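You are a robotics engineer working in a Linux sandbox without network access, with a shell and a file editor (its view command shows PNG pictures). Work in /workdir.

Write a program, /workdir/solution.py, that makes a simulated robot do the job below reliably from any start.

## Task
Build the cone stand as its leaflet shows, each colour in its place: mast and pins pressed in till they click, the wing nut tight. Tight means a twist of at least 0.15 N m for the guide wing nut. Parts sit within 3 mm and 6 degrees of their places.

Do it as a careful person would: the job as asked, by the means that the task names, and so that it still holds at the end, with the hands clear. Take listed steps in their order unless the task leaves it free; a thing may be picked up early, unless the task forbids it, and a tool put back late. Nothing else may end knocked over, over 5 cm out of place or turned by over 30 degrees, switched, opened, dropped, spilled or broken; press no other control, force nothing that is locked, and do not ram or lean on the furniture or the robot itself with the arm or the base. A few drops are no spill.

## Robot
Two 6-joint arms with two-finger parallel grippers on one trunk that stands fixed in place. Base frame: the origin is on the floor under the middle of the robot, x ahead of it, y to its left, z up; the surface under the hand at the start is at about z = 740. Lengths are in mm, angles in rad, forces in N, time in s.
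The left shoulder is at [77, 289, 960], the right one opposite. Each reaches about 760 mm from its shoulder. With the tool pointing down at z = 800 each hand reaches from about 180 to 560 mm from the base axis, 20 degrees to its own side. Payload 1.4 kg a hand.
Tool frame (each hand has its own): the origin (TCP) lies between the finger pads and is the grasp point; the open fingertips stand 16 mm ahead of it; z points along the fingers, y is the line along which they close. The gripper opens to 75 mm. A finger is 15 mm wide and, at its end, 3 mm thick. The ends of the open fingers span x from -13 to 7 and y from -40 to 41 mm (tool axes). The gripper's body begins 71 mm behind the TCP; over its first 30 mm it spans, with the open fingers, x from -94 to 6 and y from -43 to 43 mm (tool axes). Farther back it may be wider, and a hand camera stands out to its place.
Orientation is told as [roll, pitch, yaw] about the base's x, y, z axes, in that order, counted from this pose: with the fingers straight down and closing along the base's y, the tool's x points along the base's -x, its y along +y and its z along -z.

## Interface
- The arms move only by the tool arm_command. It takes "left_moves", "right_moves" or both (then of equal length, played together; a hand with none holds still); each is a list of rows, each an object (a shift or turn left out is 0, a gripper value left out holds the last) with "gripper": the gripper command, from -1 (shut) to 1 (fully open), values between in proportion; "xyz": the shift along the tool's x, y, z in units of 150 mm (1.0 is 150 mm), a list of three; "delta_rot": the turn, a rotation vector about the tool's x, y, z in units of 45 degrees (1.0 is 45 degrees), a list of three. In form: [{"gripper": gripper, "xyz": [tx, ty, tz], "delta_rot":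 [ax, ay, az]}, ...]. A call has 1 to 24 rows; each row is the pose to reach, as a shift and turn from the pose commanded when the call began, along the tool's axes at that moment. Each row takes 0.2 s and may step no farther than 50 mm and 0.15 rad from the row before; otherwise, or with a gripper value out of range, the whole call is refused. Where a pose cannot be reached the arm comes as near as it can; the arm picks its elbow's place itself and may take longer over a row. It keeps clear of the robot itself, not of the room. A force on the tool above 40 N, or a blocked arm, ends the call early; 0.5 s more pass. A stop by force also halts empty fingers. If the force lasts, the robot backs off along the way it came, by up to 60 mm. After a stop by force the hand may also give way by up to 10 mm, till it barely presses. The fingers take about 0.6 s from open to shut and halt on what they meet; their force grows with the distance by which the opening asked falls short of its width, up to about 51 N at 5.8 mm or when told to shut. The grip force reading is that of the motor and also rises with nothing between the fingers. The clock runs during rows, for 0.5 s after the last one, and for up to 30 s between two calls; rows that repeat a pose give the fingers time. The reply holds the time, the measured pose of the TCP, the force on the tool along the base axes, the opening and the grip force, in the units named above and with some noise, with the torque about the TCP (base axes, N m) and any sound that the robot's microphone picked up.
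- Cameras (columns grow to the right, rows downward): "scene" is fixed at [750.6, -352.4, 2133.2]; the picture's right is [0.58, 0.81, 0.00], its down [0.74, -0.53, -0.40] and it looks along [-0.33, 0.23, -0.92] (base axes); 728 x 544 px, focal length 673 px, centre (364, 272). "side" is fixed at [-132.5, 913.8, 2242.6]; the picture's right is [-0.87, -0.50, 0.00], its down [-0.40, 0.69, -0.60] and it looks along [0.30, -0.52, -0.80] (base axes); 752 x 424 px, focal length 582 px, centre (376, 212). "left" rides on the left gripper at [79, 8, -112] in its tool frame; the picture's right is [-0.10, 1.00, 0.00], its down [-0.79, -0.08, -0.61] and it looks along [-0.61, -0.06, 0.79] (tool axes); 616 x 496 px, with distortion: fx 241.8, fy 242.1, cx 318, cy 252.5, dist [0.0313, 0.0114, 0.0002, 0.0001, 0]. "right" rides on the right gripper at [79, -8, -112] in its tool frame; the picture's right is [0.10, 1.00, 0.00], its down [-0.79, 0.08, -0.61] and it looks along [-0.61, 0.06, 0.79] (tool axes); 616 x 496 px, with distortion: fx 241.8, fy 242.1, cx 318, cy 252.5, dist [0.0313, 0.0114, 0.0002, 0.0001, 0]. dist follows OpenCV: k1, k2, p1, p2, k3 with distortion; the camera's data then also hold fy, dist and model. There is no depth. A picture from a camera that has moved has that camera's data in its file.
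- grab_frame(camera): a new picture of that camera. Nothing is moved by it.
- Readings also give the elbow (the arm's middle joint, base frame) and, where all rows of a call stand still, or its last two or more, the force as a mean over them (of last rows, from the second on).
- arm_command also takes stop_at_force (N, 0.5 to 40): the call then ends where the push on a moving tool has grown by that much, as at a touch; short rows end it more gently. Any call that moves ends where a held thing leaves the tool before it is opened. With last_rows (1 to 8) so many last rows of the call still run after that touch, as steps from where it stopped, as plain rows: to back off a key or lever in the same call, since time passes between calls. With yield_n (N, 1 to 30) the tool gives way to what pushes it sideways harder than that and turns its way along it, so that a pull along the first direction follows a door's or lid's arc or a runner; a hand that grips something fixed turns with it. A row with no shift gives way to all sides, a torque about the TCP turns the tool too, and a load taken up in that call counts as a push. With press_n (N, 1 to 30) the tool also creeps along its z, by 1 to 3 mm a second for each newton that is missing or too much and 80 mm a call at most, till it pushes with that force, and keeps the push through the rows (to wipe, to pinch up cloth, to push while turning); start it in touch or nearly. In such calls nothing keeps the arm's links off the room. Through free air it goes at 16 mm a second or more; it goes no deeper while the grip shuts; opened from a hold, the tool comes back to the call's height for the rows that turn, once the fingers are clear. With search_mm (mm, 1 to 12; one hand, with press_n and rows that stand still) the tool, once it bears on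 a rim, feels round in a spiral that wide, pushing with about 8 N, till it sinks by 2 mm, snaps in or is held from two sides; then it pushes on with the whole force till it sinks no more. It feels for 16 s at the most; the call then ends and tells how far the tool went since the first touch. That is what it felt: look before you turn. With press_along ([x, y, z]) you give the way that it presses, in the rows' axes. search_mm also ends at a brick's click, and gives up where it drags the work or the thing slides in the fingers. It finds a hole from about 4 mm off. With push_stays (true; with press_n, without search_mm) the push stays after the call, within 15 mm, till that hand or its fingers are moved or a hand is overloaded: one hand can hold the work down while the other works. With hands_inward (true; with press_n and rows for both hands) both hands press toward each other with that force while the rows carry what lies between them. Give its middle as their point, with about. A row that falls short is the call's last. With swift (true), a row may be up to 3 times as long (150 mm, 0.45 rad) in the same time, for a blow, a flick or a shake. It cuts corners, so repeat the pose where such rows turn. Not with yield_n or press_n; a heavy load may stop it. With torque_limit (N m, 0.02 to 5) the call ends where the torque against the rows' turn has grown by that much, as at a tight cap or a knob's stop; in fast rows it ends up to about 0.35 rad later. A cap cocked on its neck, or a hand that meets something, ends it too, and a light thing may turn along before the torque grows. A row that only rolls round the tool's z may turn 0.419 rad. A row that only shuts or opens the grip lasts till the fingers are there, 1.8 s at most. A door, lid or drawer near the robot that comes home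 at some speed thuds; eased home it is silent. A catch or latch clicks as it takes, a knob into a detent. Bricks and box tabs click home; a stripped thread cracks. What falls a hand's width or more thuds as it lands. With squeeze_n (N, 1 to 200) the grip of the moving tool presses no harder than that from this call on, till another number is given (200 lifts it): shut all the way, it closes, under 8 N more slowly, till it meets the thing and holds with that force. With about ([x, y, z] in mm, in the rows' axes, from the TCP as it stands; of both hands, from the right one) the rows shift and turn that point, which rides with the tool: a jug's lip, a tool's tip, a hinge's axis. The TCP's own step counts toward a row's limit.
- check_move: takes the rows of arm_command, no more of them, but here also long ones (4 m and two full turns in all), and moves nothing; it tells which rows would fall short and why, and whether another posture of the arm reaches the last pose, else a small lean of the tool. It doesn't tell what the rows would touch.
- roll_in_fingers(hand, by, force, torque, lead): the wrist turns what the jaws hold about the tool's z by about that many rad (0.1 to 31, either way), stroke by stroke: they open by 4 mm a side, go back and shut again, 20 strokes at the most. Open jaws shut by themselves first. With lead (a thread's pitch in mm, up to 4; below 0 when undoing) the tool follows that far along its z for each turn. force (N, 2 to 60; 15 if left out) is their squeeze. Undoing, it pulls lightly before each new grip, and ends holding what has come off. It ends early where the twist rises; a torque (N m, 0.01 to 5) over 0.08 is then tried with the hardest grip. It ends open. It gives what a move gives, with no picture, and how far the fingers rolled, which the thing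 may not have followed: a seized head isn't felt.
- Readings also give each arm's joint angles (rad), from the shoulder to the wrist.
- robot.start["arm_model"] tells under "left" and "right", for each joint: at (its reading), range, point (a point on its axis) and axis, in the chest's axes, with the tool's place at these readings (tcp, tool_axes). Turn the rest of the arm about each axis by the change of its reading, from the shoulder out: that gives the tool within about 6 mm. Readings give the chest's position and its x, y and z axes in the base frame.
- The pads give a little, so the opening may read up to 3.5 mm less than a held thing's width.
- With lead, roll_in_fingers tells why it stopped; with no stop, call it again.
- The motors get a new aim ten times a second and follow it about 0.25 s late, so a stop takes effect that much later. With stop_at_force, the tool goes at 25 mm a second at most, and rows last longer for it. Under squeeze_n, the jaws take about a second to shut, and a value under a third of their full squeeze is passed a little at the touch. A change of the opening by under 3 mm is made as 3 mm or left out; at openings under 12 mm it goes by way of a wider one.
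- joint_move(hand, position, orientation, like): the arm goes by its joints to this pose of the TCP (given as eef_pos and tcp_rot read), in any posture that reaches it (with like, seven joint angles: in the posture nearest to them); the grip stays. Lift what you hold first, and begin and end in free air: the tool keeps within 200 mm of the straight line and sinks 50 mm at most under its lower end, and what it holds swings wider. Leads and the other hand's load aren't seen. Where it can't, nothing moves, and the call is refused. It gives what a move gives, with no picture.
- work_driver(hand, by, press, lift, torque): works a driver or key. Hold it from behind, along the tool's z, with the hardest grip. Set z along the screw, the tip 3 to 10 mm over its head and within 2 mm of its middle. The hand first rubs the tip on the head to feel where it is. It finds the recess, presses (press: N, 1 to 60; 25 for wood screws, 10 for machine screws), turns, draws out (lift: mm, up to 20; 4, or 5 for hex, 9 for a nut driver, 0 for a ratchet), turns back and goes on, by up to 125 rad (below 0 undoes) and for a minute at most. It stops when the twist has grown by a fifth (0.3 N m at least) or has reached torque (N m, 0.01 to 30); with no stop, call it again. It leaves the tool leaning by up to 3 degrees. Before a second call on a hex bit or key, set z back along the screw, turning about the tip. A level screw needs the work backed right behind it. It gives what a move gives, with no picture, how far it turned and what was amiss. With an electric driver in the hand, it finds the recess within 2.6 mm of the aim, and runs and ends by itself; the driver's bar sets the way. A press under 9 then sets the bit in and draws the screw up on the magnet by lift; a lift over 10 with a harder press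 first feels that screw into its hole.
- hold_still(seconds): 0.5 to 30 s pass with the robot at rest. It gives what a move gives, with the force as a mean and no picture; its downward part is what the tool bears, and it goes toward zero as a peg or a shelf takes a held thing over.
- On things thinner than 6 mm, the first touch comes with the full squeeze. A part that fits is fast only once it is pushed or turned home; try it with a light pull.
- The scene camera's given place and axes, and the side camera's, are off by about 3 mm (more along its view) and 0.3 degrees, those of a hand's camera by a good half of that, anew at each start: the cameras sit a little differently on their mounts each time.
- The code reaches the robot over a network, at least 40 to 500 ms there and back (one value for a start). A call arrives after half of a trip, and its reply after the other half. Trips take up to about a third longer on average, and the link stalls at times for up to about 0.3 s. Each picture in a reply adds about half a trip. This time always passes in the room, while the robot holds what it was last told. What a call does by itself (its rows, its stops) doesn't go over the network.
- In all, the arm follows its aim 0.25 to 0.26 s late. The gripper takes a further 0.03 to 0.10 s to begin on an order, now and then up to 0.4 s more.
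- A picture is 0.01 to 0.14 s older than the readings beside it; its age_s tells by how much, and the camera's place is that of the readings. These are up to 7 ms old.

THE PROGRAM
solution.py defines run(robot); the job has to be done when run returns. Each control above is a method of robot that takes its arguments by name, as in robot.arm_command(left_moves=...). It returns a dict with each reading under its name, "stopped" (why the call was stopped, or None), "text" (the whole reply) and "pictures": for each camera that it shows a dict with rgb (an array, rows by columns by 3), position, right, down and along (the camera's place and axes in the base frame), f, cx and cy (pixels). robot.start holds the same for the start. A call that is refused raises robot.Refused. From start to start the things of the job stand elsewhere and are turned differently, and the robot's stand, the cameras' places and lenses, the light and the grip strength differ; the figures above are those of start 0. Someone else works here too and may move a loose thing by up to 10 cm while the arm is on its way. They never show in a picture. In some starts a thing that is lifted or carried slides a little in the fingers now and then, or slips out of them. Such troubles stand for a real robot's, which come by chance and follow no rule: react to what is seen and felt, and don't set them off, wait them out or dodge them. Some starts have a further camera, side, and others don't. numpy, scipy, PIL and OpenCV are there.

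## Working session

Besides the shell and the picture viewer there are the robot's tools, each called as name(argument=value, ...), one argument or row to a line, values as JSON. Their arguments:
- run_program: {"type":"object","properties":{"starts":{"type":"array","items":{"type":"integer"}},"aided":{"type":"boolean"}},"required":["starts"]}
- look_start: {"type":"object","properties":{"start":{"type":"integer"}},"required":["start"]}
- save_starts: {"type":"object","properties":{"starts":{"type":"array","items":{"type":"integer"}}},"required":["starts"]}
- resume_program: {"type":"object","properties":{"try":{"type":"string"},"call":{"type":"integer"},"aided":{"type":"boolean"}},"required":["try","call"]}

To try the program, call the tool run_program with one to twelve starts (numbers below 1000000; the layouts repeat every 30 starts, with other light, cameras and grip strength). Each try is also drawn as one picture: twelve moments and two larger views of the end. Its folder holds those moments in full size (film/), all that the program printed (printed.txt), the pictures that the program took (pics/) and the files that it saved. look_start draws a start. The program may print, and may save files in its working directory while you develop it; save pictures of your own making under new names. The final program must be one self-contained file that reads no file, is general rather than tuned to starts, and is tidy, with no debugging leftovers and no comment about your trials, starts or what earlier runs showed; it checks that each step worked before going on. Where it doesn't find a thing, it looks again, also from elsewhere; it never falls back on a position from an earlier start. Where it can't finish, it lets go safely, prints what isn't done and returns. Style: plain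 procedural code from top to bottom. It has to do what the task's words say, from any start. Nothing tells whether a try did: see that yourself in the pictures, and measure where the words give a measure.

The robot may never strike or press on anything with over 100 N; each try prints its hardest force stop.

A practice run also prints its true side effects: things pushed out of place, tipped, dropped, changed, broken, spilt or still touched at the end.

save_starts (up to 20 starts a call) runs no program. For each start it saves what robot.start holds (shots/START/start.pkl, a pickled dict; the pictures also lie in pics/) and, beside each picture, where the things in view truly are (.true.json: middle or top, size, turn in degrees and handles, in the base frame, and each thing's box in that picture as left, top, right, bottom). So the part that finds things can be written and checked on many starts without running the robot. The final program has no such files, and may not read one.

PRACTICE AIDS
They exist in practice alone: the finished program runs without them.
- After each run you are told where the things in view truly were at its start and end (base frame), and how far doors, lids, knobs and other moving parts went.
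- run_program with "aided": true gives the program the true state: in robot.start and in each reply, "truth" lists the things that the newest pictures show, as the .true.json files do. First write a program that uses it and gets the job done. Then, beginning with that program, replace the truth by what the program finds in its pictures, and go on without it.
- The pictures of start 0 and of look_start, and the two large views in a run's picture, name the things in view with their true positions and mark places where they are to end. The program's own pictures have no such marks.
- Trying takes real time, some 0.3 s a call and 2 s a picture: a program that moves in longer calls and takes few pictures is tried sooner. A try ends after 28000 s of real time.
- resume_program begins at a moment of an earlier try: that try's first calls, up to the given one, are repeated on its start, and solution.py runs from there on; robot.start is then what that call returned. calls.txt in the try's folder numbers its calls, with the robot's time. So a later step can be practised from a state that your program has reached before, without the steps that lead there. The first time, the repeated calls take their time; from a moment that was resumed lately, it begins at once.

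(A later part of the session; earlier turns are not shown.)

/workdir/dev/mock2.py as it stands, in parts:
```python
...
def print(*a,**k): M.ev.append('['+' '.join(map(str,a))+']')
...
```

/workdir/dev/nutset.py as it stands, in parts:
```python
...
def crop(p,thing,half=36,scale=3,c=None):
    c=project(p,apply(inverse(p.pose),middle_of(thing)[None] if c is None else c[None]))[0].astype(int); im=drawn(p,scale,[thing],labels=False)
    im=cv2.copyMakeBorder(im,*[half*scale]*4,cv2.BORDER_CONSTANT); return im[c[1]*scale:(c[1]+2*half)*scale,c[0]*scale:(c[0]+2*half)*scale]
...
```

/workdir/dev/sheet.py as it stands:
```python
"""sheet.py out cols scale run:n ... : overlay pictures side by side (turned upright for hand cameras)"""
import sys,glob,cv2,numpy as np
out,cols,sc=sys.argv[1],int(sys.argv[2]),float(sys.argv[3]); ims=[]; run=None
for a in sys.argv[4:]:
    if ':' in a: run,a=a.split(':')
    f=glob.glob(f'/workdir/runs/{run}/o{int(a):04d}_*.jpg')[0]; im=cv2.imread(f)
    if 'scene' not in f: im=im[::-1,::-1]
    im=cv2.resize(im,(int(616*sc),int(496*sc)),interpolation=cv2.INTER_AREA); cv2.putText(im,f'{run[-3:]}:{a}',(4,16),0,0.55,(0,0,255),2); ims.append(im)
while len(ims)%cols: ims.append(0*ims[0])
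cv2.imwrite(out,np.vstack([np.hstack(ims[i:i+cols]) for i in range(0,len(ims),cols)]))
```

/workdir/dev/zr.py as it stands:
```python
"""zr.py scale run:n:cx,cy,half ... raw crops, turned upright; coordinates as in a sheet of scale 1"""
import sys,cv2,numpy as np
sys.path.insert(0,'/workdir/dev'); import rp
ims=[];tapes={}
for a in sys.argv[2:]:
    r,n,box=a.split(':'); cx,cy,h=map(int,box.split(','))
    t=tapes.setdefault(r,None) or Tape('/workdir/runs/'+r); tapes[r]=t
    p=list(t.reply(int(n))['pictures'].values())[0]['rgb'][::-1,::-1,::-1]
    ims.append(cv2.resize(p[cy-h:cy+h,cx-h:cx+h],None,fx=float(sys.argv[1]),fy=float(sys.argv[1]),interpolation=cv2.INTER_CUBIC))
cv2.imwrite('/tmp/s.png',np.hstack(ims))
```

View /tmp/s.png

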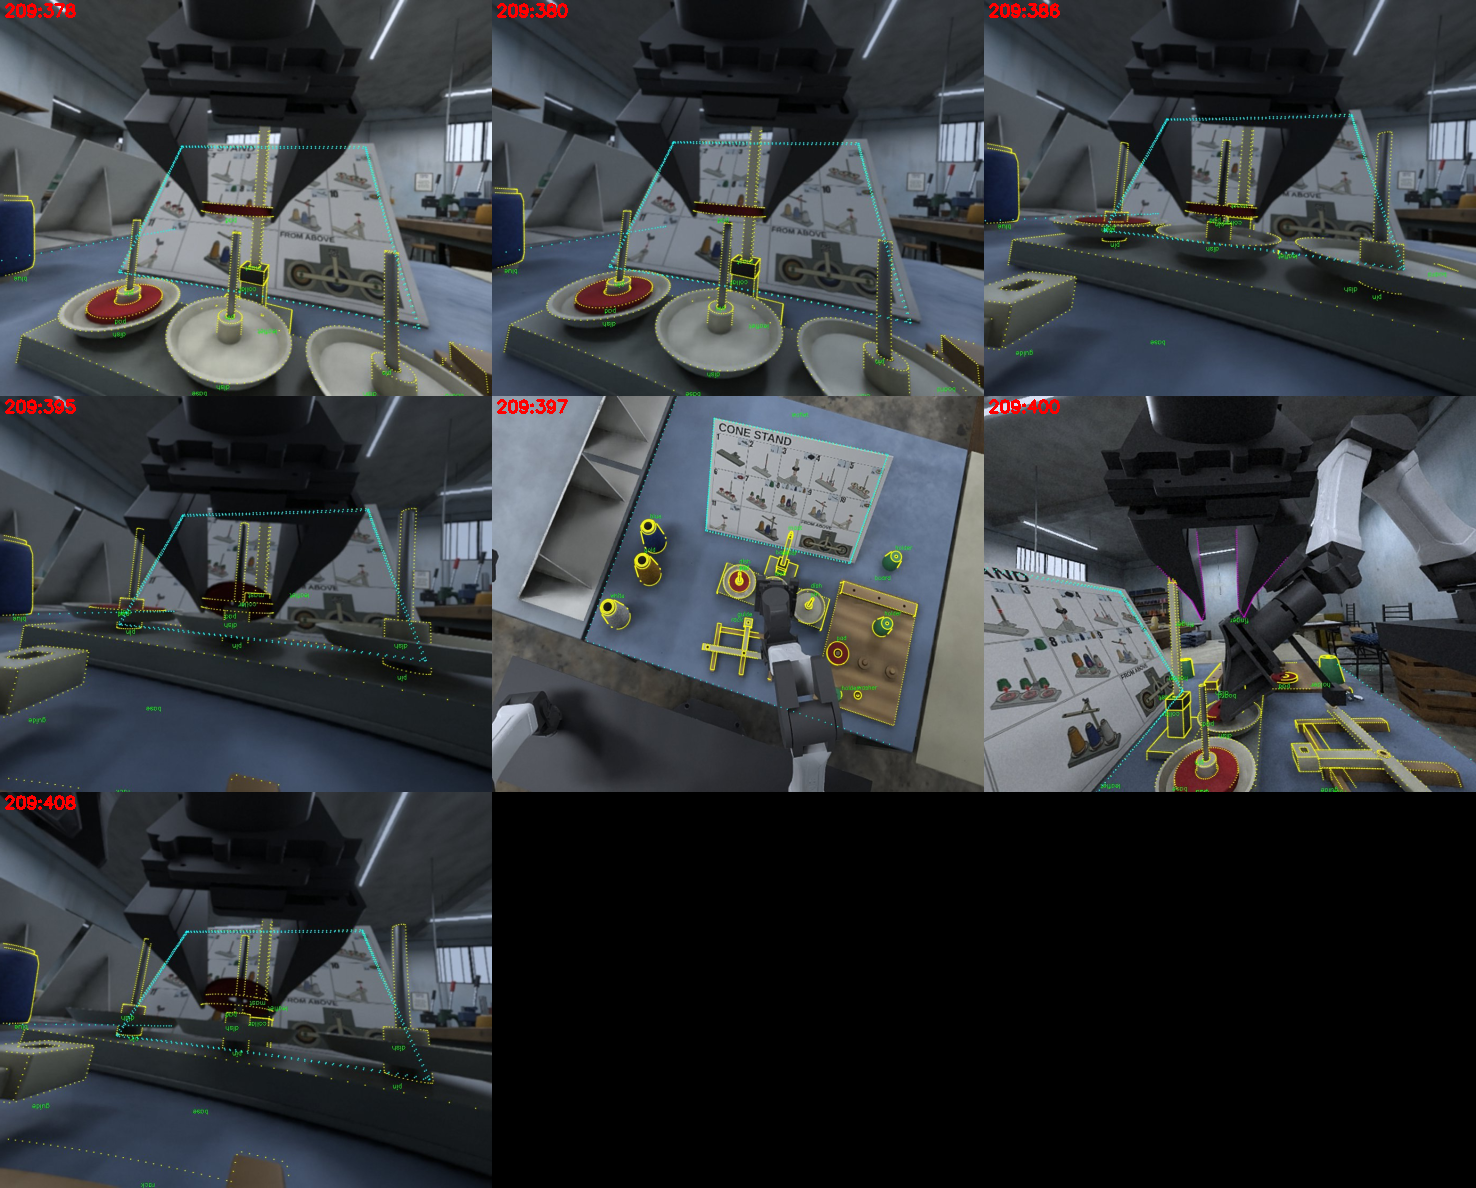

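```bash
cd /workdir; n=$(grep "STEP washer" runs/053_start208/log.txt | sed 's/^\[\([0-9]*\)\].*/\1/'); awk -F'[][]' -v n=$n '$2>=n' runs/053_start208/log.txt | grep -E "STEP|TROUBLE|PLAN|STOP|SLID|HUNT|ASLANT|CONFIRM|CAUGHT|in hand|sink|held thing" | cut -c1-100 | head -90
```

```text
[826] CONFIRM guide 0.54/281 0.44 [-0.7  1.4  0.8] [ 0.5 -3.9 -2.9] [0.52 0.34 0.49 0.23 0.34 0.34]
[826] STEP washer
[827] PLAN washer ('left', 16, '1.5', '[ 336.6 -279.9  767.8] [-178.4   50.5  120.9]')
[838] in hand [ 1.2 -0.  -0.1] [-0.1  0.1  0.2] [0.57 0.33 0.23 0.82 0.65 0.82]
[839]     l 12  t 1309.0 [331.6, -303.1, 931.4] F [0.7, 0.0, 0.6] M [0.04, 0.01, 0.01] w 0.7 0.0 sto
[839] TROUBLE the washer has left the fingers 
[840] HUNT washer
[850] PLAN washer ('left', 16, '2.3', '[ 336.2 -297.2  763.8] [178.   51.5 117.8]')
[864] in hand [ 5.7 -0.   0.1] [ 0.1  1.  -0.2] [0.61 0.27 0.22 0.82 1.8  0.83]
[866] in hand [ 5.7 -0.   0.1] [ 0.1  1.1 -0.3] [0.65 0.22 0.19 0.76 1.58 0.83]
[867]     l 13  t 1369.7 [479.1, -185.8, 998.4] F [-2.7, 3.7, -1.0] M [0.06, -0.02, -0.02] w 0.0 0.2
[867] TROUBLE the washer has left the fingers 
[868] HUNT washer
[885] ASLANT -0.09 [ 480.  -120.1  782.2] [-17.  -38.3 -99.4]
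[885] HUNT washer
[902] ASLANT -0.07 [ 480.5 -121.9  782.8] [  -6.3  -43.5 -113.2]
[922] PLAN washer ('left', 16, '2.3', '[ 385.1 -123.   756.4] [-179.9   43.6   93.2]')
[944] TROUBLE the washer was missed by the fingers 
[945] HUNT washer
[957] PLAN washer ('left', 16, '2.3', '[ 380.7 -145.4  755.6] [-179.5   47.6 -172.9]')
[972] in hand [ 2.7 -0.   2.8] [-0.   0.3  0. ] [0.64 0.33 0.28 0.83 1.53 0.83]
[974]     l 14  t 1595.5 [526.3, 30.7, 1125.0] F [2.3, -1.7, 0.4] M [-0.01, -0.04, 0.07] w 0.0 0.1 h
[974] TROUBLE the washer has left the fingers 
[975] HUNT washer
[994] ASLANT 0.77 [503.8  89.  876.5] [15.1 51.1 37.2]
[998] ASLANT 0.30 [481.3 -15.3 876.6] [-28.3 -12.2 133.2]
[998] HUNT washer
[1008] PLAN washer ('left', 16, '3.3', '[621.5  75.9 755.4] [179.7  49.6 116.5]')
[1018] in hand [4.2 0.  1.8] [-0.1  2.3 -0. ] [0.93 0.26 0.41 0.8  1.8  0.83]
[1020] in hand [4.1 0.  2.1] [ 0.   3.4 -0.2] [0.96 0.25 0.32 0.76 1.59 0.83]
[1023] in hand [3.8 0.1 2. ] [ 0.1  4.6 -0.5] [0.99 0.24 0.3  0.74 1.49 0.84]
[1029]    sink [ 1.54 -0.17  6.77]
[1031]    sink [ 1.51 -1.01  6.05]
[1035] CONFIRM washer 0.72/36 -0.94 [0.7 0.6 6.7] [ 1.7 -0.2 -0.6] [0.53 0.66 0.37 1.54 1.42 1.75]
[1039] CONFIRM washer 0.66/44 -0.94 [ 1.4 -0.7  7.4] [ 1.8  0.3 -0.7] [0.44 0.61 0.4  1.46 1.37 1.75
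[1041] CONFIRM washer 0.52/46 -0.95 [-0.1  0.1  6.6] [-0.9  0.2  0.7] [0.46 0.62 0.39 1.47 1.42 1.75
[1041] CAUGHT? 0.80/46 [ 3.9 -2.1  9.1] [-2.7 -4.3  0.4]
[1041] TROUBLE the washer has caught on its way down 
[1042] PLAN washer ('right', 19, '1.9', '[581.9 -10.2 997.5] [-168.8   67.1 -139.1]')
[1054] TROUBLE the washer was missed by the fingers 
[1055] HUNT washer
[1071] ASLANT 0.52 [528.4  71.5 874.9] [-63.9  30.6  12.5]
[1075] ASLANT 0.84 [511.1  80.1 880. ] [   2.4  -43.1 -118.3]
[1079] HUNT washer
[1099] ASLANT 0.53 [527.4  79.2 877.2] [ -1.8 -40.2 -84.2]
[1103] ASLANT 0.85 [507.1  77.5 883.6] [ 40.4   2.6 148.7]
[1195] TROUBLE no washer is to be seen 
[1196] HUNT washer
[1214] ASLANT 0.60 [527.3  77.1 876.3] [ -6.5 -46.3 -79.5]
[1223] ASLANT 0.47 [511.3  68.7 889.5] [-32.6 -22.8 -28.1]
[1313] TROUBLE no washer is to be seen 
```

```bash
cd /workdir; n=$(grep "STEP guide" runs/053_start211/log.txt | sed 's/^\[\([0-9]*\)\].*/\1/'); awk -F'[][]' -v n=$n '$2>=n' runs/053_start211/log.txt | grep -E "STEP|TROUBLE|PLAN|STOP|SLID|HUNT|ASLANT|CONFIRM|CAUGHT|in hand|sink|held thing" | cut -c1-130 | head -24; python3 -c "
from PIL import Image
im=Image.open('/workdir/runs/053_start211/film.png'); print(im.size); w,h=im.size; im.crop((0,int(h*0.56),w,h)).save('/tmp/s.png')"
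```

```text
[676] STEP guide
[677] PLAN guide ('right', 13, '1.0', '[352.7 -69.2 768. ] [ 180.    35.  -175.5]')
[686] in hand [0.6 0.  2. ] [ 0.2 -0.2 -0.6] [0.35 0.2  0.29 0.17 0.25 0.21]
[687]     r 20  t 1079.0 [391.4, -68.6, 931.7] F [-0.2, 0.4, 0.4] M [-0.02, 0.02, 0.0] w 0.0 39.1 stopped in row 8 (right hand): t
[687] TROUBLE the guide has left the fingers 
[688] HUNT guide
[695] PLAN guide ('left', 2, '2.1', '[302.8 -72.8 774.4] [179.9  -7.9   6.7]')
[707] in hand [-1.2 -0.1  1.1] [-0.  -1.4  0.2] [0.15 0.15 0.56 0.25 0.39 0.12]
[707] STOP [351.1 213.  740. ] [ 0.  0. 30.]
[711] in hand [-1.6 -0.   1.3] [ 0.  -1.1  0.1] [0.15 0.12 0.51 0.21 0.35 0.11]
[719] PLAN guide ('right', 15, '1.6', '[346.5 209.6 756.8] [ 180.    45.6 -149.8]')
[730] in hand [ 1.   0.  -0.5] [-0.  -0.  -0.2] [0.52 0.22 0.29 0.15 0.28 0.26]
[731]     r 11  t 1176.2 [455.9, 57.6, 980.2] F [-1.4, -0.6, -0.8] M [-0.03, -0.02, -0.02] w 0.0 39.8 heard: thud stopped in row 1
[731] TROUBLE the guide has left the fingers 
[732] HUNT guide
[750] HUNT guide
[834] TROUBLE no guide is to be seen 
[835] HUNT guide
[917] TROUBLE no guide is to be seen 
[918] HUNT guide
[1001] TROUBLE no guide is to be seen 
[1002] HUNT guide
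[1084] TROUBLE no guide is to be seen 
[1085] HUNT guide
(1280, 1000)
```

View /tmp/s.png

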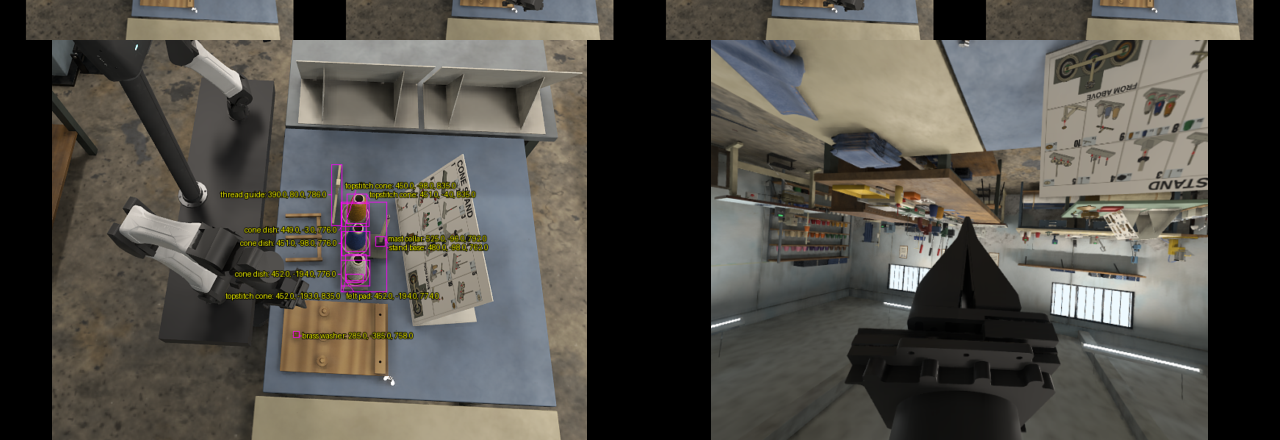

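```bash
cd /workdir; grep -E "^\[(83[4-9]|86[0-7]|94[0-3]|96[89]|97[0-4]|101[4-9])\] +[lr] " runs/053_start208/log.txt | sed 's/M \[[^]]*\]//; s/  */ /g' | cut -c1-170; echo; grep -E "^\[(102[3-9]|103[0-4]|104[3-9]|105[0-4])\]" runs/053_start208/log.txt | grep -v "  off" | sed 's/M \[[^]]*\]//; s/  */ /g' | cut -c1-130; echo; for r in runs/04[79]_start* runs/05[13]_start*; do grep -h "TROUBLE.*left the fingers" $r/log.txt | awk -v r=${r#runs/} '{s=s" "$4$1} END{if(s)print r,s}'; done
```

```text
[834] l 3 t 1301.8 [331.1, -278.8, 775.5] F [-3.1, 6.7, 1.3] w 31.0 0.1
[835] l 2 t 1302.9 [334.7, -279.8, 775.2] F [-5.3, 9.2, 2.0] w 31.0 0.0
[836] l 1 {'squeeze_n': 7} t 1304.7 [335.0, -279.7, 775.6] F [-1.2, 3.1, 0.4] w 16.2 7.2
[837] l 4 t 1306.2 [336.5, -282.0, 795.7] F [1.2, -2.5, -2.9] w 16.2 7.5
[839] l 12 t 1309.0 [331.6, -303.1, 931.4] F [0.7, 0.0, 0.6] w 0.7 0.0 stopped in row 6 (left hand): the held thing left the tool; the commanded pose is now the measured 
[860] l 2 t 1359.1 [331.0, -296.9, 770.4] F [-3.4, 9.8, 2.8] w 31.7 0.0
[861] l 2 t 1360.2 [332.7, -298.6, 770.2] F [-2.0, 6.2, 2.2] w 31.7 0.2
[862] l 1 {'squeeze_n': 7} t 1362.7 [333.9, -300.3, 770.5] F [-1.0, 2.9, 1.7] w 16.2 7.1
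[863] l 5 t 1364.4 [333.4, -297.7, 777.5] F [-0.4, -1.1, -2.5] w 16.2 7.4
[865] l 3 t 1365.9 [334.5, -298.0, 788.2] F [2.0, -4.6, -2.3] w 16.2 6.9
[867] l 13 t 1369.7 [479.1, -185.8, 998.4] F [-2.7, 3.7, -1.0] w 0.0 0.2 heard: thud stopped in row 11 (left hand): the held thing left the tool; the commanded pose is no
[940] l 1 {'squeeze_n': 7} t 1523.4 [383.3, -123.3, 756.8] F [-1.8, 1.0, 3.2] w 0.0 0.8
[941] l 1 t 1524.5 [370.8, -122.7, 757.7] F [-2.8, 2.0, 5.9] w 31.7 0.0
[942] l 7 t 1526.5 [370.0, -88.6, 775.7] F [1.7, -2.4, -1.2] w 32.0 0.1
[943] l 13 t 1529.8 [462.5, 170.2, 1022.0] F [2.7, -1.4, 1.3] w 32.0 0.1
[968] l 2 t 1583.2 [375.1, -144.7, 762.3] F [0.3, -1.8, 1.0] w 32.0 0.1
[969] l 2 t 1584.2 [375.1, -144.7, 761.1] F [-1.3, -2.4, 2.4] w 32.0 0.3
[970] l 1 {'squeeze_n': 7} t 1586.8 [375.0, -143.8, 760.9] F [-1.6, 1.1, 2.4] w 16.2 7.3
[971] l 4 t 1588.2 [373.8, -142.0, 773.6] F [0.3, -1.6, -1.9] w 16.2 7.3
[973] l 15 t 1592.8 [442.8, -70.1, 1015.2] F [-0.2, -1.8, -0.1] w 16.2 7.4
[974] l 14 t 1595.5 [526.3, 30.7, 1125.0] F [2.3, -1.7, 0.4] w 0.0 0.1 heard: thud stopped in row 10 (left hand): the held thing left the tool; the commanded pose is now 
[1014] l 2 t 1695.0 [614.0, 76.0, 753.0] F [-4.2, 2.2, 1.4] w 32.0 0.0
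[1015] l 2 t 1696.1 [615.8, 76.0, 752.5] F [-7.5, 1.3, 2.5] w 32.0 0.1
[1016] l 1 {'squeeze_n': 7} t 1698.6 [616.7, 74.6, 752.5] F [0.2, 0.4, 0.2] w 16.2 7.2
[1017] l 5 t 1700.2 [614.5, 76.0, 763.1] F [-1.0, 0.1, -1.7] w 16.2 7.2
[1019] l 19 t 1705.3 [575.8, 2.9, 1017.5] F [-8.0, 3.8, -2.7] w 16.2 7.4

[1023] fit left guid:0.42/319 wash:0.69/22
[1023] in hand [3.8 0.1 2. ] [ 0.1 4.6 -0.5] [0.99 0.24 0.3 0.74 1.49 0.84]
[1023] rel [-1.99 0.1 16.57] [1.02 0.29 0.34 0.74 1.49 0.87]
[1024] l 2 t 1709.2 [578.8, 8.1, 1006.2] F [4.1, -2.8, 1.6] w 16.2 7.7
[1025] l 2 t 1710.3 [577.8, 6.8, 1006.3] F [6.3, -2.4, 2.4] w 16.2 7.6
[1026] l 2 t 1711.3 [578.3, 4.6, 1006.4] F [-0.1, 0.7, 0.4] w 16.2 7.9
[1027] l 2 t 1712.4 [576.3, 4.9, 1007.2] F [-5.2, 2.8, -2.9] w 16.2 7.4
[1027] CHECKPOINT above washer cpu 115 wall 2363 MB 216
[1028] l 4 t 1713.8 [579.1, 3.3, 1003.7] F [6.4, -2.1, 3.6] w 16.2 7.3
[1029] l 5 t 1715.5 [579.8, 5.3, 999.5] F [3.0, -1.1, 4.3] w 16.2 7.3
[1029] sink [ 1.54 -0.17 6.77]
[1030] l 3 t 1716.7 [580.2, 5.1, 999.5] F [1.3, 0.1, 2.9] w 16.2 7.5
[1031] l 3 t 1718.0 [580.6, 6.0, 998.8] F [-1.5, 1.3, 2.8] w 16.2 7.0
[1031] sink [ 1.51 -1.01 6.05]
[1032] l 5 t 1719.6 [581.5, 6.5, 999.8] F [-4.3, 0.6, -0.9] w 16.2 7.8
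[1033] l 1 t 1721.5 [580.7, 5.6, 999.9] F [0.1, 0.3, -0.5] w 26.3 0.1
[1034] l 7 t 1723.5 [565.8, 35.9, 1020.1] F [6.3, -2.2, 1.0] w 26.3 0.1
[1043] r 10 t 1741.0 [543.5, -24.1, 1016.5] F [0.5, -0.1, 2.1] w 32.0 0.1
[1044] fit right guid:0.34/334 wash:0.88/15
[1044] moved [0.6 0.2 0.4] [-0.1 -1.5 0.1] [0.43 0.51 0.3 1.8 1.68 3.07]
[1045] r 4 t 1742.7 [561.2, -12.5, 1000.5] F [-4.8, -3.1, -0.8] w 32.0 0.1
[1046] fit right guid:0.35/179 wash:0.69/15
[1046] moved [0.4 0.2 0.2] [ 0.2 -1.2 -0.6] [0.4 0.48 0.26 1.57 1.57 3.07]
[1047] r 3 t 1744.3 [571.6, -2.6, 1000.0] F [-4.9, -3.8, -0.8] w 32.0 0.0
[1048] r 2 t 1745.3 [573.9, -6.4, 999.4] F [-4.9, -1.3, -1.6] w 32.0 0.1
[1049] r 2 t 1746.3 [574.1, -6.7, 999.5] F [-4.1, -1.2, -0.3] w 32.0 0.2
[1050] r 2 t 1747.4 [574.1, -6.9, 999.5] F [-4.6, -2.0, -0.8] w 32.0 0.3
[1050] off [ 1.2 1.1 -0.8] [-0.3 0.3 -0. ]
[1051] r 1 {'squeeze_n': 7} t 1748.6 [574.0, -5.9, 999.4] F [-3.4, -1.0, -0.6] w 26.6 9.4
[1052] r 1 t 1749.7 [574.9, -7.7, 999.6] F [-2.8, 0.2, 0.3] w 31.7 0.1
[1053] r 7 t 1751.7 [543.9, -26.9, 1015.2] F [4.8, 2.6, 1.6] w 31.7 0.0
[1054] r 17 t 1755.7 [311.3, -393.4, 1144.1] F [1.2, 1.4, -1.7] w 31.7 0.1
[1054] TROUBLE the washer was missed by the fingers 
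[1054] CHECKPOINT trouble cpu 117 wall 2467 MB 216

047_start130  guide[704]
047_start142  nut[870]
047_start147  nut[947]
049_start150  pad[362]
049_start162  pad[516]
049_start167  nut[1008]
049_start168  nut[922]
051_start161  pad[497]
051_start170  nut[981]
051_start171  guide[814] washer[883]
051_start173  nut[939] nut[995]
051_start174  pad[462]
051_start182  nut[804]
051_start198  dish[654] nut[1190]
053_start202  collar[81] pad[473]
053_start204  pad[465]
053_start205  nut[858]
053_start208  washer[839] washer[867] washer[974]
053_start211  blue[595] guide[687] guide[731]
```

```bash
cd /workdir; python3 dev/zr.py 3 053_start208:838:308,250,60 053_start208:866:308,250,60 053_start208:972:308,250,60 053_start208:1023:308,250,60 053_start208:1035:308,290,60 2>&1 | tail -2; cp /tmp/s.png /tmp/s1.png; python3 dev/sheet.py /tmp/s2.png 3 0.9 053_start208:826 053_start208:1039 053_start208:1041; python3 -c "
from PIL import Image
a,b=Image.open('/tmp/s1.png'),Image.open('/tmp/s2.png'); c=Image.new('RGB',(max(a.width,b.width),a.height+b.height)); c.paste(a,(0,0)); c.paste(b,(0,a.height)); c.save('/tmp/s.png'); print(c.size)"
```

```text
(1800, 806)
```

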